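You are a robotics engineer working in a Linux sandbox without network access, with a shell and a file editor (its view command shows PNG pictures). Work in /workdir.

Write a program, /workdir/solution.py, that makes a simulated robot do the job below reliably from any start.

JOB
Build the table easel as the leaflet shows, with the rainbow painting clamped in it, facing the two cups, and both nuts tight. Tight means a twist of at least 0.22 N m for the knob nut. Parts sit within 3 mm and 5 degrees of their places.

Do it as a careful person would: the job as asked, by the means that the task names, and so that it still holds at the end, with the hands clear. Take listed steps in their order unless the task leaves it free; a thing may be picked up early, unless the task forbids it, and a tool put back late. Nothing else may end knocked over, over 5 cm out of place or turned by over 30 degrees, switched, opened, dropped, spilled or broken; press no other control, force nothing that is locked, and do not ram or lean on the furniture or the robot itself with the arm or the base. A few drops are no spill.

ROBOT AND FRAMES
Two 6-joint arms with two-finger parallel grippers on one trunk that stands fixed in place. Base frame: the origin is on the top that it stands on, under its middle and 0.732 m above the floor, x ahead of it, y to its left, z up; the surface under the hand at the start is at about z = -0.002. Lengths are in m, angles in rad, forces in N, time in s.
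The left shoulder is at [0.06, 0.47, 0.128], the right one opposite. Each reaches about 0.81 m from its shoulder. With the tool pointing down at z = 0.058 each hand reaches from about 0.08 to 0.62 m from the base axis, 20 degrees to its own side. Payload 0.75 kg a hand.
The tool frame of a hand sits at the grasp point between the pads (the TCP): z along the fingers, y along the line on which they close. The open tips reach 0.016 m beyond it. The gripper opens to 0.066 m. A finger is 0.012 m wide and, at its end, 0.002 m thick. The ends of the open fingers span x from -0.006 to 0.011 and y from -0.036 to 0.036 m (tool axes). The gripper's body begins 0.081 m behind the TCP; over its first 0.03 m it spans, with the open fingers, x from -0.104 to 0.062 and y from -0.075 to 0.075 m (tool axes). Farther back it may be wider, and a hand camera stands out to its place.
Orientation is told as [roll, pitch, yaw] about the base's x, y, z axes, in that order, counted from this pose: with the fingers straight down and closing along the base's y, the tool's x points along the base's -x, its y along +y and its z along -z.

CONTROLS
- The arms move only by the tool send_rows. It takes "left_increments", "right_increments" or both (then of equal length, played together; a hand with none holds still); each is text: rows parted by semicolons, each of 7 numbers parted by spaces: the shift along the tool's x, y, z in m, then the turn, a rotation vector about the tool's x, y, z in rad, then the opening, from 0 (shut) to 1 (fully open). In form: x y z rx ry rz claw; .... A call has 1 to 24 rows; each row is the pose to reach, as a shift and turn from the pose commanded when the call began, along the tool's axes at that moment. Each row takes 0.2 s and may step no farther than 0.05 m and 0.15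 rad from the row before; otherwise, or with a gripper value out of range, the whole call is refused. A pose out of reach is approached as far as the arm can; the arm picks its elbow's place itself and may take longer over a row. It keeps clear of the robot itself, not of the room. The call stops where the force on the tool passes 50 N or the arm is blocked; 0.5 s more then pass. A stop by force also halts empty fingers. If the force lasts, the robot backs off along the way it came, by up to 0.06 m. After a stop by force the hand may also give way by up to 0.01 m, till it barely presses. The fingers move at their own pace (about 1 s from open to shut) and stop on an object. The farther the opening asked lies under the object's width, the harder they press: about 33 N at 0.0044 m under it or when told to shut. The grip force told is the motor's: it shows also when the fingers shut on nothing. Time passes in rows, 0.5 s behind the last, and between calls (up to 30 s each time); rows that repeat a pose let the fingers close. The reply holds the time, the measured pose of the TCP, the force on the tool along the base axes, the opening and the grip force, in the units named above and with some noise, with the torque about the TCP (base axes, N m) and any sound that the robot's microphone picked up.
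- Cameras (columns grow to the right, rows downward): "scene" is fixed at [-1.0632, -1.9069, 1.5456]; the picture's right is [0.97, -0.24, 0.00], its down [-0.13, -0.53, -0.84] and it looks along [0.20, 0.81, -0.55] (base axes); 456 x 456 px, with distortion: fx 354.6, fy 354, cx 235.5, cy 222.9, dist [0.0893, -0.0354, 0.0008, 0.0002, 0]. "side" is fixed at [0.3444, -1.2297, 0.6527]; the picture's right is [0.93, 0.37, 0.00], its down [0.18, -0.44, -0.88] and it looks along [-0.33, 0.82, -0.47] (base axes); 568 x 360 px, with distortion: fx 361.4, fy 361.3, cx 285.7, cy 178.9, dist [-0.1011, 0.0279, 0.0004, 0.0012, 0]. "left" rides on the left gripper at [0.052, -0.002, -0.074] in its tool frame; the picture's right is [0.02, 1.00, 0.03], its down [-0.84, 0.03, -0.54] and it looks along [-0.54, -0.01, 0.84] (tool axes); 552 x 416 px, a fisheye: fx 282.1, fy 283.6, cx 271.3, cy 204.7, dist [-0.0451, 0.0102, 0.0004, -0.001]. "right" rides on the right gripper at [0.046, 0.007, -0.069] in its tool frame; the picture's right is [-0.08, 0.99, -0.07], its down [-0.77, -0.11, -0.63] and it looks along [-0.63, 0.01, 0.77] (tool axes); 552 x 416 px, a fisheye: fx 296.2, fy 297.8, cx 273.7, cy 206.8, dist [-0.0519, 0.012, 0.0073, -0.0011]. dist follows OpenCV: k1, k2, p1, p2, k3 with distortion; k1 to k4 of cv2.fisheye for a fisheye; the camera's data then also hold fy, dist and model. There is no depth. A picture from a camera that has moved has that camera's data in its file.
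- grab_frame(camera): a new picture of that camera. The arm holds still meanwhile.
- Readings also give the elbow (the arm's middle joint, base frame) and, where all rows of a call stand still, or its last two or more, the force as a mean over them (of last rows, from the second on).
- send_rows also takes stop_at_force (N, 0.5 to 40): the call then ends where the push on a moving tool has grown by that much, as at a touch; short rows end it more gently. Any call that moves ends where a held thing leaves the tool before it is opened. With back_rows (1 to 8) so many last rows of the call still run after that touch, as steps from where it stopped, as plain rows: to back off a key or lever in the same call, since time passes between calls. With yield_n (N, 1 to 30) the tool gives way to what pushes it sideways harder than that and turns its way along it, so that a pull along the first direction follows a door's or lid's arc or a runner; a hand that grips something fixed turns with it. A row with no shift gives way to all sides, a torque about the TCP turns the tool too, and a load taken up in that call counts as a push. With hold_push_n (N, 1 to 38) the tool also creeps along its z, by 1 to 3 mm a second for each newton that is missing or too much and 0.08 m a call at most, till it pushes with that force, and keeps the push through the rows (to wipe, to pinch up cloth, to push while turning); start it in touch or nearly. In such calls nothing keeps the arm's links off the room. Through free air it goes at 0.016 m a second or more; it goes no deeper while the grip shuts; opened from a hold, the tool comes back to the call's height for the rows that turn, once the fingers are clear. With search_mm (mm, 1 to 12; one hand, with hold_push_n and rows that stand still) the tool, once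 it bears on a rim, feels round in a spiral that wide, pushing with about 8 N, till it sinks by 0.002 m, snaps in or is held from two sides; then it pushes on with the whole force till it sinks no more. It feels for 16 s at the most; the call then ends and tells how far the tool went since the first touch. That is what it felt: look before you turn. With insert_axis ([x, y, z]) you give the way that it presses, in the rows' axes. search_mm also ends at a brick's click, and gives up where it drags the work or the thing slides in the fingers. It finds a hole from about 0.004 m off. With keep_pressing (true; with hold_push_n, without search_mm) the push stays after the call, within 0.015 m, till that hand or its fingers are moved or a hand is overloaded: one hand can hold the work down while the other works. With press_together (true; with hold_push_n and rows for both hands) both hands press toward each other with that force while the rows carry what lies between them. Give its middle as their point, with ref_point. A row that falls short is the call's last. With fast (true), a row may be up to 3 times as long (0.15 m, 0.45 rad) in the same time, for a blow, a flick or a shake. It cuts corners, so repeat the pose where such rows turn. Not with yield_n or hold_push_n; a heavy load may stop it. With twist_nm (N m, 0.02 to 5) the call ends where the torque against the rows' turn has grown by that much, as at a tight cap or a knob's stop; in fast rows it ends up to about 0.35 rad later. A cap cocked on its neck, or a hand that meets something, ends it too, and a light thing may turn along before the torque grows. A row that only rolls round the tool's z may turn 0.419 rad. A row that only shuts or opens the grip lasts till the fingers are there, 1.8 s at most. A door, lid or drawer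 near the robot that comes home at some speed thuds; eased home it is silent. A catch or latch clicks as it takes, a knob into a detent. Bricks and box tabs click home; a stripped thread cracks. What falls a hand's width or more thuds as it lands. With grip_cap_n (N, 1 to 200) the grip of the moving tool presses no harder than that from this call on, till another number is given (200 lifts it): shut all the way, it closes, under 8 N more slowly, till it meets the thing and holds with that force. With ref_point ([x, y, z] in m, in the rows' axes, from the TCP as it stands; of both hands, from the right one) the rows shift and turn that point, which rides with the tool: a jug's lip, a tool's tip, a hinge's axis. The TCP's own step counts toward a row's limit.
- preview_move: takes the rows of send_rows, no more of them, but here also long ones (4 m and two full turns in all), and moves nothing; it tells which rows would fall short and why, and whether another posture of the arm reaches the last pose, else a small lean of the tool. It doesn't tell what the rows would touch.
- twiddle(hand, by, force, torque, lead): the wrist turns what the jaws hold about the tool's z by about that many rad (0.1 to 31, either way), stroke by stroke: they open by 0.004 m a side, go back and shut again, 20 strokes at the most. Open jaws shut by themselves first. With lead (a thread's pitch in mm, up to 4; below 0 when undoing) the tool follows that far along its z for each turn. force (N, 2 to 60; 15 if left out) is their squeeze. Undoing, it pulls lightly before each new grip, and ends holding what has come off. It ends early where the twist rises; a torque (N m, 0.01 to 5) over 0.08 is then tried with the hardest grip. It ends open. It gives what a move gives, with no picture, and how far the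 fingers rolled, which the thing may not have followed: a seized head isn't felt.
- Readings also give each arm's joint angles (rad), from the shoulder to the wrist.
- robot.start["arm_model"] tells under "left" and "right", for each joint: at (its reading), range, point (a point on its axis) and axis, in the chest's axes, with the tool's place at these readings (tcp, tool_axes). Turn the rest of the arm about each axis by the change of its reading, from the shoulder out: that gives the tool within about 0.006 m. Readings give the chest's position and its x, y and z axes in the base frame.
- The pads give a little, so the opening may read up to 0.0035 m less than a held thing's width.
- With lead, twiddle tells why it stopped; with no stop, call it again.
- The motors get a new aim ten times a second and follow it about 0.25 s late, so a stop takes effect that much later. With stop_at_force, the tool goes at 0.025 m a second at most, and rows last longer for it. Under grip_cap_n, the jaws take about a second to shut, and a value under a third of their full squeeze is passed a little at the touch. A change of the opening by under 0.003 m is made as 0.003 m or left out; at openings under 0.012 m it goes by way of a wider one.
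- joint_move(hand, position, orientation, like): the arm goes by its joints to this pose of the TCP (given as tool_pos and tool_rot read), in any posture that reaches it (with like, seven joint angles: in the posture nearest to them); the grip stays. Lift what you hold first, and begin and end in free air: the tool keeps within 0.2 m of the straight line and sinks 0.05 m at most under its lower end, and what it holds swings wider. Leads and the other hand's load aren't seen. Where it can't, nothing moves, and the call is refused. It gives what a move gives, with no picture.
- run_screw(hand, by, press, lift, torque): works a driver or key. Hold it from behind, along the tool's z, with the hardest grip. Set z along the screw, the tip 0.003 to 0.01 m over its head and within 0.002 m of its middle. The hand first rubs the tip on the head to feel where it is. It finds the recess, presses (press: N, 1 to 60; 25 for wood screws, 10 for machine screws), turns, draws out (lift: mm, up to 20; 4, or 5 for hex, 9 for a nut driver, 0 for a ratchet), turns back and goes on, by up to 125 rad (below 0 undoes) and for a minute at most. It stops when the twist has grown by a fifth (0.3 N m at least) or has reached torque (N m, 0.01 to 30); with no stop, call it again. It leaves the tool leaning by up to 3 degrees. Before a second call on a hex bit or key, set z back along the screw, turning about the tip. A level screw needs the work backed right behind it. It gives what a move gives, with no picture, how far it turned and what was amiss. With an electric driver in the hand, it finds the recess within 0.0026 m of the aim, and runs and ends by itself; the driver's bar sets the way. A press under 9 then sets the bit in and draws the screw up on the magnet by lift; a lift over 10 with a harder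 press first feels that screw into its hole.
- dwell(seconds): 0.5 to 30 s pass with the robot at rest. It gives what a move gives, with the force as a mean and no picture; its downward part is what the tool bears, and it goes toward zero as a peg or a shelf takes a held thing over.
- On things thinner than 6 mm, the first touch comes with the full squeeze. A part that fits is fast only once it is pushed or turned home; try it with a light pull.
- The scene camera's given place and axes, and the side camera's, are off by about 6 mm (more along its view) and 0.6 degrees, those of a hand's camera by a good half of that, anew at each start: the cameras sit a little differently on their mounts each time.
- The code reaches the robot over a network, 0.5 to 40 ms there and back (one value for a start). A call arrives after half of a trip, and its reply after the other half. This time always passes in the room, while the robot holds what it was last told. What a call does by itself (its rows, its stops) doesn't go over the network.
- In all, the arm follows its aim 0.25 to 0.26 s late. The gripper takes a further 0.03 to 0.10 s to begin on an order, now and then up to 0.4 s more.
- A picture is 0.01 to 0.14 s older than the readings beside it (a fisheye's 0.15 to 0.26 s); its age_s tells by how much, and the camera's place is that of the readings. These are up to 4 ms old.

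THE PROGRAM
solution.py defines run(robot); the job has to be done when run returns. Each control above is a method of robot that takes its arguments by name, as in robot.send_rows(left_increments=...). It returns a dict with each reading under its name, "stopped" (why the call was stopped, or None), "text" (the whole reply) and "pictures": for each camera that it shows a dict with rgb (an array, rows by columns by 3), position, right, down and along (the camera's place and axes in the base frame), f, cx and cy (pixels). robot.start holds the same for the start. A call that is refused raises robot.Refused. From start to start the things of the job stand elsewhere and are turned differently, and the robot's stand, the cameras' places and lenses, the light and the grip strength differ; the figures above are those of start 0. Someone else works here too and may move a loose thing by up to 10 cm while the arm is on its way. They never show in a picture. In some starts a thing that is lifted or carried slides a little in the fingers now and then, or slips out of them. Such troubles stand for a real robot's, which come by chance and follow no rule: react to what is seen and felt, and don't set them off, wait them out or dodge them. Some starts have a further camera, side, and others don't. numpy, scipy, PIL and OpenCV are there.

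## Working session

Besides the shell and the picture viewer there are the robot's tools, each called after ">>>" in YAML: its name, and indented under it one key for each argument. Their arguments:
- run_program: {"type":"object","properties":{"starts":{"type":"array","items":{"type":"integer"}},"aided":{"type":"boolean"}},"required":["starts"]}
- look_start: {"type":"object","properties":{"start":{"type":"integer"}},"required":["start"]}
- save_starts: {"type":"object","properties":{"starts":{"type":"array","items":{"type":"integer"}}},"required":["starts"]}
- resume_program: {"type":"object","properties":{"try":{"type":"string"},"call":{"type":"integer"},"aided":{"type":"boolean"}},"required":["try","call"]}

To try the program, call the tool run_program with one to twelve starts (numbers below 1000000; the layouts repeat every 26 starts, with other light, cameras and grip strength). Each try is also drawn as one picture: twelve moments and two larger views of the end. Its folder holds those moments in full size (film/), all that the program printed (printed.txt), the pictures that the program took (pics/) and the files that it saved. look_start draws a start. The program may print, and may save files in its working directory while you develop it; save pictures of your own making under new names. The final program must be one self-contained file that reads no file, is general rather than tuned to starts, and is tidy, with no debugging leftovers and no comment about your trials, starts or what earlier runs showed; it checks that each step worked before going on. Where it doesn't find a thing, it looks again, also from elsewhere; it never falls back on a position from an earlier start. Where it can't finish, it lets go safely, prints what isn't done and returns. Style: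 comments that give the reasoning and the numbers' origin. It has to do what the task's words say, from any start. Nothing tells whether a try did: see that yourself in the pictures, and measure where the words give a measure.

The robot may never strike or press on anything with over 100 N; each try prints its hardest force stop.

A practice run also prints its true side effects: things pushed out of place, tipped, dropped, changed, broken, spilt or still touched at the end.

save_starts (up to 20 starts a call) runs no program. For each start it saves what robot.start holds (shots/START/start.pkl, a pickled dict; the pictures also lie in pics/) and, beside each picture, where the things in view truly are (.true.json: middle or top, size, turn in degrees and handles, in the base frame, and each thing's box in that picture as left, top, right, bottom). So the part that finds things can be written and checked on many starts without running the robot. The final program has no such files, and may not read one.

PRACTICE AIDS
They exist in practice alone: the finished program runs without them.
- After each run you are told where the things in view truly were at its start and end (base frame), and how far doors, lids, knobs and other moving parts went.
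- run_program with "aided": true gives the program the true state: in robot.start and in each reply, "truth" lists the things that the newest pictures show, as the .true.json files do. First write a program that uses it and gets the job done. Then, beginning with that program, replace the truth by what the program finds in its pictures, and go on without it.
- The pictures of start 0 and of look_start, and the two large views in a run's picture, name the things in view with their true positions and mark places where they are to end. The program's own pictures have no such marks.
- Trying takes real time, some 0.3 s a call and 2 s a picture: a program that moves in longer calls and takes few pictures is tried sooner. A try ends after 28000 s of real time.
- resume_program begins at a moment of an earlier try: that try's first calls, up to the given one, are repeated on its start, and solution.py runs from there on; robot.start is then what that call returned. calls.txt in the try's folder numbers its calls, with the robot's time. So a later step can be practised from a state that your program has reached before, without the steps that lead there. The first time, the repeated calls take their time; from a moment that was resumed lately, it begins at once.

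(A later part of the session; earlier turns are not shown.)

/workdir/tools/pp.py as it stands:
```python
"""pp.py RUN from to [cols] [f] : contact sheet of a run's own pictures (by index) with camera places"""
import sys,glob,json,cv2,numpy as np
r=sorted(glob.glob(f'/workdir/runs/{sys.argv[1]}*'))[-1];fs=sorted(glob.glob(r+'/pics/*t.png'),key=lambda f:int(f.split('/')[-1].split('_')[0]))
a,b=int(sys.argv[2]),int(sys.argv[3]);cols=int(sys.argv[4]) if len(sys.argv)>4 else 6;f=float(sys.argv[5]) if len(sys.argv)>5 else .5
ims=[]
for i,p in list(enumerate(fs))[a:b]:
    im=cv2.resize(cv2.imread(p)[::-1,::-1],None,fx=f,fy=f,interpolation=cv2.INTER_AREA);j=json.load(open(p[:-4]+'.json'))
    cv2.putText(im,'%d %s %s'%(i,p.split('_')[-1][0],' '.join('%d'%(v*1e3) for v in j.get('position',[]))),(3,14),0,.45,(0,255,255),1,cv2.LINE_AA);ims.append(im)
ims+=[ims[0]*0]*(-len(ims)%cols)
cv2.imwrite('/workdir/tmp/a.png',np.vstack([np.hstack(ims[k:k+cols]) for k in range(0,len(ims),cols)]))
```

>>> run_program:
  starts: [419,420,421,424,426]

```text
start 419: the program ran to its end; ended at 2789 s after 1743 calls; force stops 0; side effects: none; picture: runs/078_start419/film.png
truly, at the start (base frame, m): easel base middle [0.276, 0.017, 0.01], turned 73.0 degrees; upright middle [0.293, 0.35, 0.018], turned -93.0 degrees; upright middle [0.343, 0.349, 0.018], turned -94.0 degrees; ledge peg middle [0.463, -0.375, 0.008], turned 166.0 degrees; ledge peg middle [0.387, -0.357, 0.008], turned 166.0 degrees; foot rail middle [0.041, -0.143, 0.0], turned 159.0 degrees; ledge middle [0.203, 0.31, 0.008], turned -86.0 degrees; rainbow painting middle [0.424, 0.254, 0.053], turned 85.0 degrees; clamp bar middle [0.358, -0.219, 0.006], turned -105.0 degrees; head rail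 middle [0.365, -0.464, -0.002], turned -173.0 degrees; steel cup middle [0.002, -0.281, 0.007], turned -87.0 degrees; steel cup middle [0.132, -0.276, 0.007], turned 122.0 degrees; knob nut middle [0.066, 0.328, -0.001], turned 11.0 degrees; knob nut middle [0.063, 0.157, -0.001], turned 139.0 degrees; slotted block middle [0.424, 0.254, 0.002], turned -95.0 degrees; clamp rest middle [0.375, -0.229, -0.002], turned -93.0 degrees
truly, at the end (base frame, m): easel base middle [0.25, -0.007, 0.01], turned 87.0 degrees; upright middle [0.233, 0.058, 0.129], turned -93.0 degrees; upright middle [0.227, -0.07, 0.129], turned -93.0 degrees; ledge peg middle [0.234, 0.07, 0.07], turned 177.0 degrees; foot rail middle [0.229, -0.006, 0.037], turned 87.0 degrees; ledge middle [0.243, -0.007, 0.094], turned 87.0 degrees; rainbow painting middle [0.251, -0.007, 0.144], turned 87.0 degrees; clamp bar middle [0.245, -0.007, 0.199], turned 87.0 degrees; head rail middle [0.231, -0.005, 0.237], turned 86.0 degrees; steel cup middle [0.307, -0.051, 0.013], turned 151.0 degrees; steel cup middle [0.311, 0.032, 0.013], turned 30.0 degrees; knob nut middle [0.235, 0.057, 0.25], turned 9.0 degrees; knob nut middle [0.228, -0.07, 0.25], turned -67.0 degrees; top block middle [0.222, -0.633, 0.001], turned -118.0 degrees; top roller middle [0.363, -0.734, 0.014], turned 42.0 degrees; drive roller middle [0.328, -0.779, 0.014], turned 53.0 degrees
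Setback (fit the foot rail): the foot rail is no longer where it was.
Setback (fit the foot rail): the foot rail slipped out of the right hand.
The easel is built and both nuts are tight.

start 420: the program ran to its end; ended at 3353 s after 2062 calls; force stops 0; side effects: none; picture: runs/078_start420/film.png
truly, at the start (base frame, m): easel base middle [0.373, 0.023, 0.015], turned -90.0 degrees; upright middle [0.274, 0.321, 0.024], turned 9.0 degrees; upright middle [0.341, 0.333, 0.024], turned 21.0 degrees; foot rail middle [0.084, -0.159, 0.005], turned -153.0 degrees; ledge middle [0.342, -0.207, 0.013], turned -94.0 degrees; rainbow painting middle [0.525, 0.28, 0.058], turned 106.0 degrees; clamp bar middle [0.424, -0.197, 0.01], turned -88.0 degrees; head rail middle [0.294, -0.392, 0.003], turned -169.0 degrees; steel cup middle [0.493, -0.345, 0.012], turned 36.0 degrees; steel cup middle [0.174, -0.269, 0.012], turned 176.0 degrees; knob nut middle [0.108, -0.004, 0.004], turned -44.0 degrees; knob nut middle [0.227, 0.034, 0.004], turned -20.0 degrees; clamp rest middle [0.454, -0.203, 0.002], turned -81.0 degrees; leaflet middle [0.599, -0.035, 0.126], turned -84.0 degrees; upright board middle [0.312, 0.342, 0.005], turned -85.0 degrees; slotted block middle [0.525, 0.28, 0.007], turned -74.0 degrees
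truly, at the end (base frame, m): easel base middle [0.266, -0.003, 0.015], turned -85.0 degrees; upright middle [0.282, 0.064, 0.136], turned -84.0 degrees; upright middle [0.294, -0.066, 0.136], turned -84.0 degrees; ledge peg middle [0.281, 0.078, 0.075], turned -177.0 degrees; ledge peg middle [0.296, -0.08, 0.076], turned -174.0 degrees; foot rail middle [0.288, -0.001, 0.043], turned -85.0 degrees; ledge middle [0.275, -0.002, 0.1], turned -85.0 degrees; rainbow painting middle [0.267, -0.003, 0.152], turned -85.0 degrees; clamp bar middle [0.274, -0.002, 0.208], turned -85.0 degrees; head rail middle [0.289, -0.001, 0.247], turned 95.0 degrees; steel cup middle [0.211, -0.05, 0.018], turned 136.0 degrees; steel cup middle [0.203, 0.033, 0.018], turned -47.0 degrees; knob nut middle [0.294, -0.067, 0.26], turned -32.0 degrees; knob nut middle [0.282, 0.064, 0.26], turned 10.0 degrees; top block middle [0.278, -0.604, 0.006], turned -93.0 degrees; corner block middle [0.304, 0.721, 0.011], turned -131.0 degrees
Setback (fit the pegs): the peg slipped out of the right hand.
Setback (fit the pegs): the peg isn't in its place.
The easel is built and both nuts are tight.

start 421: the program ran to its end; ended at 3217 s after 2954 calls; force stops 0; side effects: none; picture: runs/078_start421/film.png
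truly, at the start (base frame, m): easel base middle [0.355, 0.044, 0.012], turned -79.0 degrees; upright middle [0.28, 0.395, 0.001], turned 9.0 degrees; upright middle [0.348, 0.404, 0.02], turned -8.0 degrees; ledge peg middle [0.199, 0.462, 0.01], turned -169.0 degrees; ledge peg middle [0.226, 0.377, 0.01], turned -168.0 degrees; foot rail middle [0.093, -0.16, 0.002], turned 156.0 degrees; ledge middle [0.295, -0.189, 0.01], turned -83.0 degrees; rainbow painting middle [0.495, 0.315, 0.054], turned 82.0 degrees; clamp bar middle [0.417, -0.158, 0.007], turned -81.0 degrees; head rail middle [0.468, -0.468, 0.0], turned -116.0 degrees; steel cup middle [0.283, -0.317, 0.009], turned -115.0 degrees; steel cup middle [0.22, -0.353, 0.009], turned -113.0 degrees; knob nut middle [0.3, 0.224, 0.001], turned -90.0 degrees; knob nut middle [0.094, 0.254, 0.001], turned 113.0 degrees; clamp rest middle [0.433, -0.204, 0.0], turned -109.0 degrees; peg board middle [0.211, 0.388, 0.0], turned -81.0 degrees
truly, at the end (base frame, m): easel base middle [0.259, -0.014, 0.012], turned -80.0 degrees; upright middle [0.291, -0.071, 0.128], turned 100.0 degrees; upright middle [0.269, 0.052, 0.128], turned -80.0 degrees; ledge peg middle [0.267, 0.064, 0.07], turned 11.0 degrees; ledge peg middle [0.294, -0.084, 0.07], turned -169.0 degrees; foot rail middle [0.28, -0.01, 0.038], turned -80.0 degrees; ledge middle [0.267, -0.012, 0.094], turned -80.0 degrees; rainbow painting middle [0.26, -0.012, 0.143], turned -80.0 degrees; clamp bar middle [0.266, -0.012, 0.196], turned -80.0 degrees; head rail middle [0.279, -0.01, 0.233], turned 100.0 degrees; steel cup middle [0.196, 0.016, 0.015], turned 18.0 degrees; steel cup middle [0.211, -0.062, 0.015], turned 10.0 degrees;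 knob nut middle [0.291, -0.072, 0.246], turned -140.0 degrees; knob nut middle [0.268, 0.052, 0.246], turned 129.0 degrees; top block middle [0.255, -0.661, 0.004], turned -76.0 degrees; spacer block middle [0.284, -0.68, 0.01], turned -87.0 degrees
Setback (fit the uprights): the upright is no longer where it was.
Setback (fit the clamp bar): the clamp bar slipped out of the right hand.
Setback (fit the clamp bar): the fingers didn't close on the clamp bar.
The easel is built and both nuts are tight.

start 424: the program ran to its end; ended at 3532 s after 4296 calls; force stops 0; side effects: none; picture: runs/078_start424/film.png
truly, at the start (base frame, m): easel base middle [0.38, 0.09, 0.014], turned -99.0 degrees; upright middle [0.382, 0.336, 0.023], turned 163.0 degrees; upright middle [0.429, 0.343, 0.022], turned -92.0 degrees; ledge peg middle [0.264, -0.222, 0.012], turned -16.0 degrees; ledge peg middle [0.292, -0.112, 0.012], turned 172.0 degrees; foot rail middle [0.116, -0.12, 0.005], turned 89.0 degrees; ledge middle [0.248, 0.387, 0.012], turned 59.0 degrees; rainbow painting middle [0.503, 0.274, 0.009], turned -76.0 degrees; clamp bar middle [0.315, -0.451, 0.004], turned -154.0 degrees; head rail middle [0.132, -0.344, 0.003], turned 9.0 degrees; steel cup middle [0.272, -0.338, 0.011], turned 128.0 degrees; steel cup middle [0.469, -0.302, 0.011], turned -93.0 degrees; knob nut middle [0.181, -0.064, 0.004], turned 115.0 degrees; knob nut middle [0.191, 0.155, 0.004], turned -90.0 degrees; peg board middle [0.287, -0.137, 0.002], turned 74.0 degrees; clamp rest middle [0.39, -0.214, 0.003], turned -102.0 degrees
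truly, at the end (base frame, m): easel base middle [0.2, 0.026, 0.014], turned -102.0 degrees; upright middle [0.232, 0.08, 0.123], turned -103.0 degrees; upright middle [0.207, -0.035, 0.123], turned -103.0 degrees; ledge peg middle [0.235, 0.091, 0.068], turned 172.0 degrees; foot rail middle [0.219, 0.022, 0.039], turned -102.0 degrees; ledge middle [0.208, 0.025, 0.091], turned -102.0 degrees; rainbow painting middle [0.201, 0.027, 0.137], turned -102.0 degrees; clamp bar middle [0.207, 0.025, 0.187], turned -102.0 degrees; head rail middle [0.219, 0.022, 0.222], turned -103.0 degrees; steel cup middle [0.14, 0.001, 0.017], turned -124.0 degrees; steel cup middle [0.156, 0.074, 0.017], turned -15.0 degrees; knob nut middle [0.232, 0.08, 0.234], turned -117.0 degrees; drive roller middle [0.339, -0.647, 0.019], turned -31.0 degrees; top block middle [0.181, -0.598, 0.007], turned -100.0 degrees; top roller middle [0.394, -0.667, 0.02], turned -31.0 degrees; roller board middle [0.37, -0.652, 0.003], turned -121.0 degrees
Setback (fit the pegs): the fingers didn't close on the peg.
The easel is built and both nuts are tight.

start 426: the program ran to its end; ended at 3955 s after 4290 calls; force stops 1, the hardest at 50 N; side effects: none; picture: runs/078_start426/film.png
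truly, at the start (base frame, m): easel base middle [0.233, -0.053, 0.013], turned -171.0 degrees; upright middle [0.316, 0.186, 0.022], turned -170.0 degrees; upright middle [0.368, 0.203, 0.022], turned -167.0 degrees; ledge peg middle [0.15, 0.223, 0.012], turned 175.0 degrees; ledge peg middle [0.144, 0.145, 0.012], turned -4.0 degrees; foot rail middle [0.197, -0.307, 0.004], turned -44.0 degrees; ledge middle [0.34, -0.255, 0.011], turned -94.0 degrees; rainbow painting middle [0.419, 0.202, 0.024], turned -88.0 degrees; clamp bar middle [0.454, -0.272, 0.008], turned -83.0 degrees; head rail middle [0.428, -0.485, 0.002], turned -81.0 degrees; steel cup middle [0.35, -0.573, 0.011], turned -121.0 degrees; steel cup middle [0.35, -0.505, 0.011], turned 169.0 degrees; knob nut middle [0.215, 0.105, 0.003], turned -150.0 degrees; knob nut middle [0.28, 0.397, 0.003], turned -27.0 degrees; upright board middle [0.341, 0.192, 0.004], turned -80.0 degrees; peg board middle [0.145, 0.144, 0.002], turned -94.0 degrees
truly, at the end (base frame, m): easel base middle [0.255, -0.033, 0.013], turned 77.0 degrees; upright middle [0.224, -0.086, 0.122], turned -103.0 degrees; upright middle [0.25, 0.028, 0.122], turned -103.0 degrees; ledge peg middle [0.252, 0.039, 0.068], turned -12.0 degrees; foot rail middle [0.236, -0.029, 0.038], turned 77.0 degrees; ledge middle [0.248, -0.032, 0.09], turned 77.0 degrees; rainbow painting middle [0.256, -0.033, 0.136], turned 77.0 degrees; clamp bar middle [0.25, -0.033, 0.187], turned 77.0 degrees; head rail middle [0.238, -0.03, 0.222], turned -102.0 degrees; steel cup middle [0.3, -0.083, 0.016], turned 163.0 degrees; steel cup middle [0.317, -0.008, 0.016], turned -145.0 degrees; knob nut middle [0.225, -0.086, 0.234], turned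 -155.0 degrees; knob nut middle [0.251, 0.027, 0.234], turned 35.0 degrees; top block middle [0.302, -0.677, 0.006], turned -72.0 degrees; long frame batten middle [0.184, 0.704, 0.007], turned 5.0 degrees; spacer block middle [0.342, -0.8, 0.011], turned -85.0 degrees
Setback (fit the uprights): the fingers didn't close on the upright.
Setback (fit the pegs): the left arm was stopped: stopped in row 1 (left hand): the force on the tool passed its limit at 50 N (the readings are from after the stop); the commanded pose is now the measured one.
Setback (fit the cups): the cup is no longer where it was.
Setback (check the finished easel): the upright is built in, but isn't in its place.
The easel is built and both nuts are tight.
```

```bash
cd /workdir; cmp solution.py tmp/final_075.py && echo same
for s in 419 424 426; do n=$(ls runs/078_start$s/pics/*t.png | wc -l); echo $s $n; done
n=$(ls runs/078_start419/pics/*t.png | wc -l); tools/py tools/pp.py 078_start419 $((n-5)) $n 5 0.5; cp tmp/a.png tmp/e1.png
n=$(ls runs/078_start424/pics/*t.png | wc -l); tools/py tools/pp.py 078_start424 $((n-10)) $n 5 0.5; cp tmp/a.png tmp/e2.png
n=$(ls runs/078_start426/pics/*t.png | wc -l); tools/py tools/pp.py 078_start426 $((n-10)) $n 5 0.5; cp tmp/a.png tmp/e3.png
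tools/py -c "import cv2,numpy as np;cv2.imwrite('tmp/a.png',np.vstack([cv2.imread(f'tmp/e{i}.png') for i in (1,2,3)]))"
grep -n -i "stop" runs/078_start426/calls.txt | cut -c1-200 | head; sed -n 1,3p runs/078_start426/calls.txt | cut -c1-200; ls runs/078_start426/film
```

```text
same
419 240
424 306
426 339
1 0.8 s joint_move
2 5.3 s send_rows
3 6.0 s joint_move
00_0s.png
01_106s.png
02_182s.png
03_378s.png
04_729s.png
05_1007s.png
06_1380s.png
07_1706s.png
08_2336s.png
09_3192s.png
10_3539s.png
11_3955s.png
```

View /workdir/tmp/a.png

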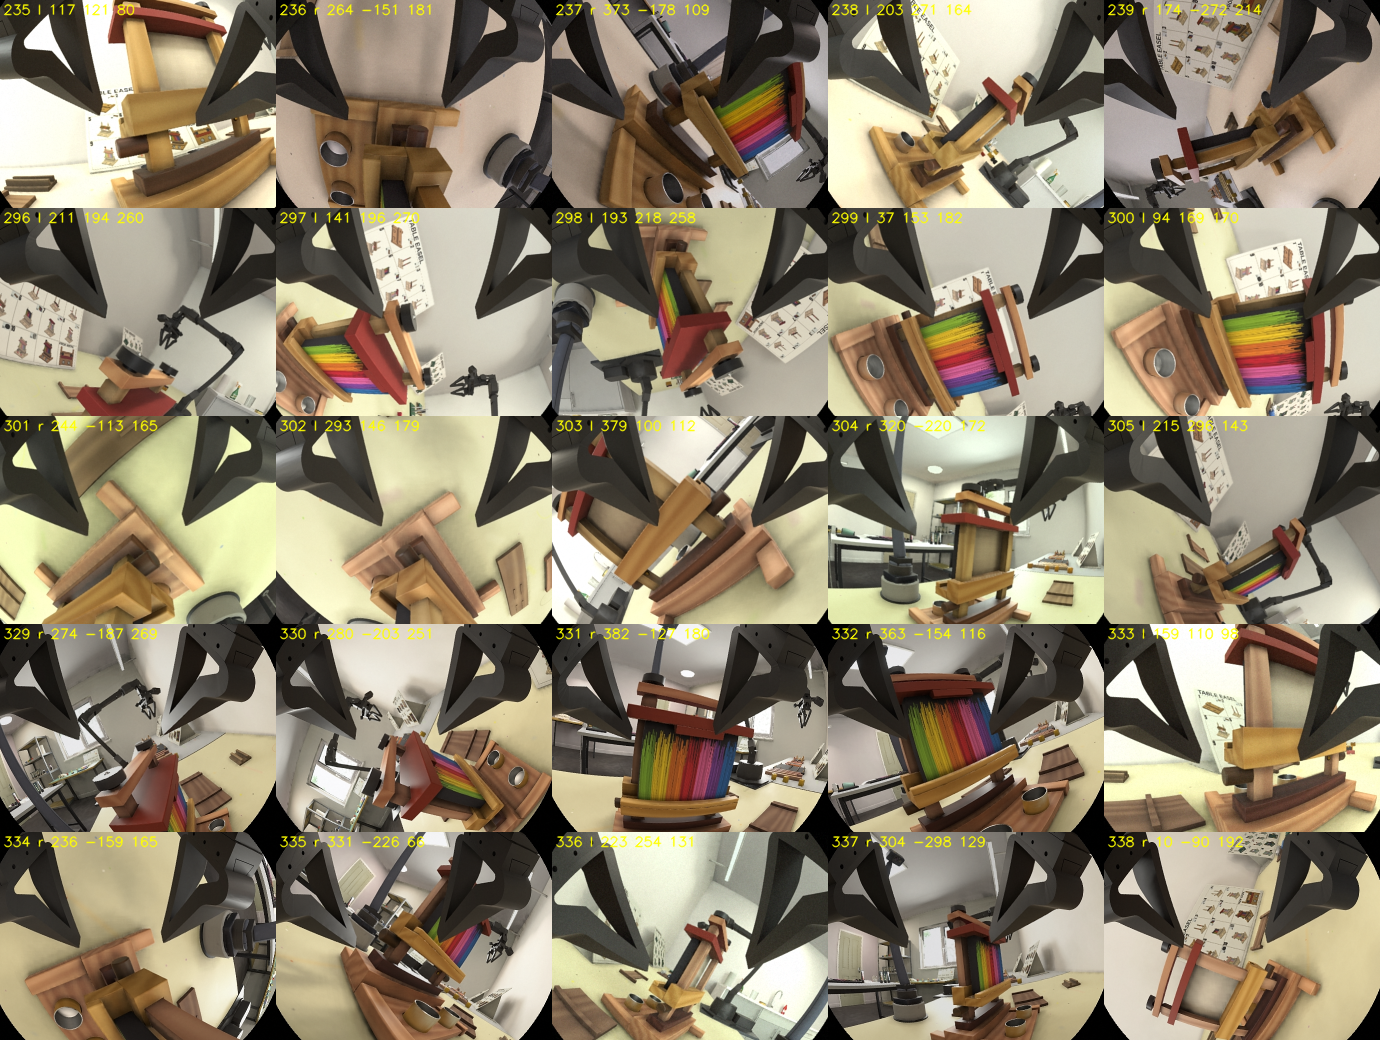

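```bash
cd /workdir; tools/py tools/pp.py 078_start426 114 149 7 0.36; awk '{print $4}' runs/078_start426/calls.txt | sort | uniq -c; sed -n 1,32p solution.py
```

```text
    337 grab_frame
      4 joint_move
   2322 preview_move
   1627 send_rows
"""Build the table easel with two arms and their hand cameras.

The arms are soft and read their poses some millimetres and degrees wrong, while the parts fit to under one
millimetre. So models of the parts are fitted to the edges in the pictures, and one Kalman filter learns from
these fits where the parts are, how large the kit is, and how each arm and camera errs.

The program finds the parts, slides the base to where both hands reach it, and goes through the leaflet's steps.
For each part it plans a grasp that suits both where the part lies and where it goes, fits it while the other
hand watches, and measures afterwards how it sits. A step that fails is taken up again from what is then seen.
"""

import copy
import itertools
import math
from collections import namedtuple
from functools import cached_property, lru_cache, partial

import cv2
import numpy as np
from scipy import ndimage
from scipy.spatial import ConvexHull
from scipy.spatial.distance import cdist
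from scipy.spatial.transform import Rotation

# ----------------------------------------------------------------------------
# Poses (4 x 4 matrices)
# ----------------------------------------------------------------------------

X, Y, Z = np.eye(3)
MM = 1e-3
DEG = math.pi / 180
```

View /workdir/tmp/a.png

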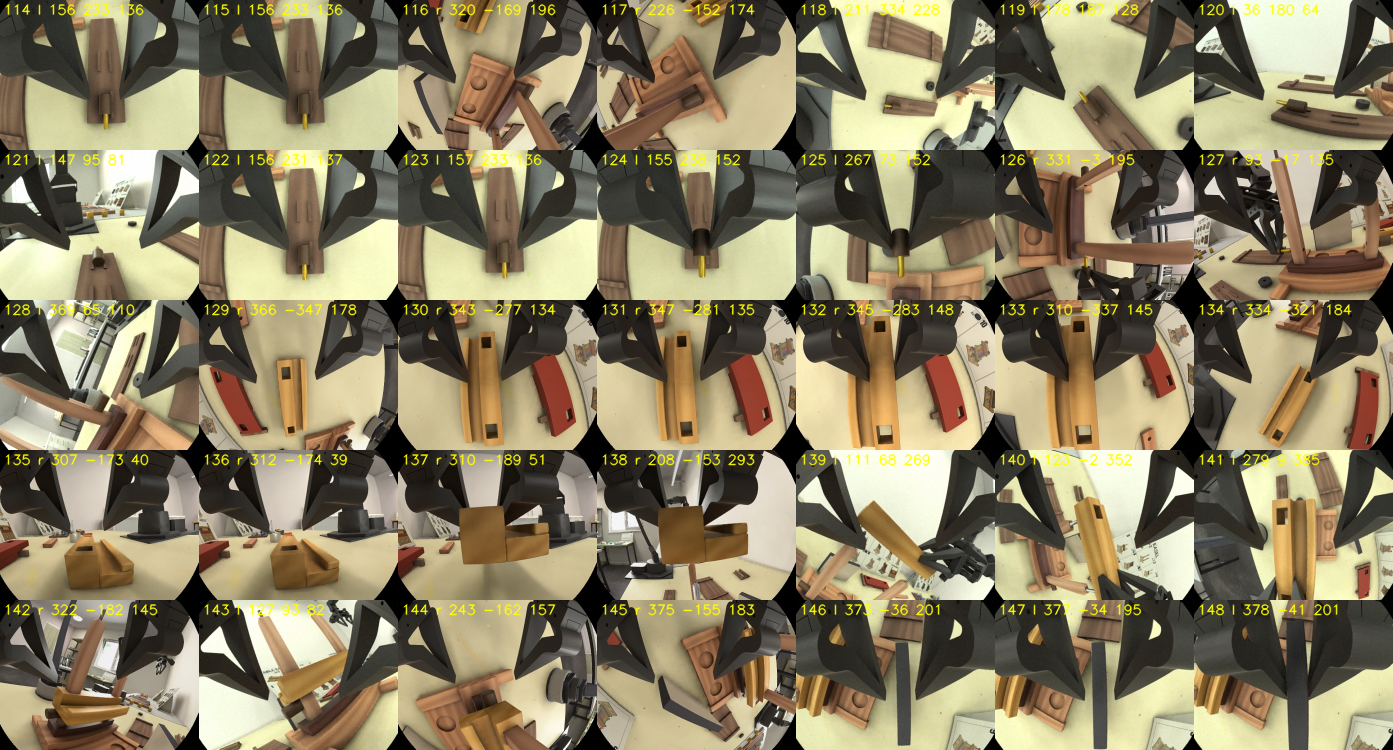

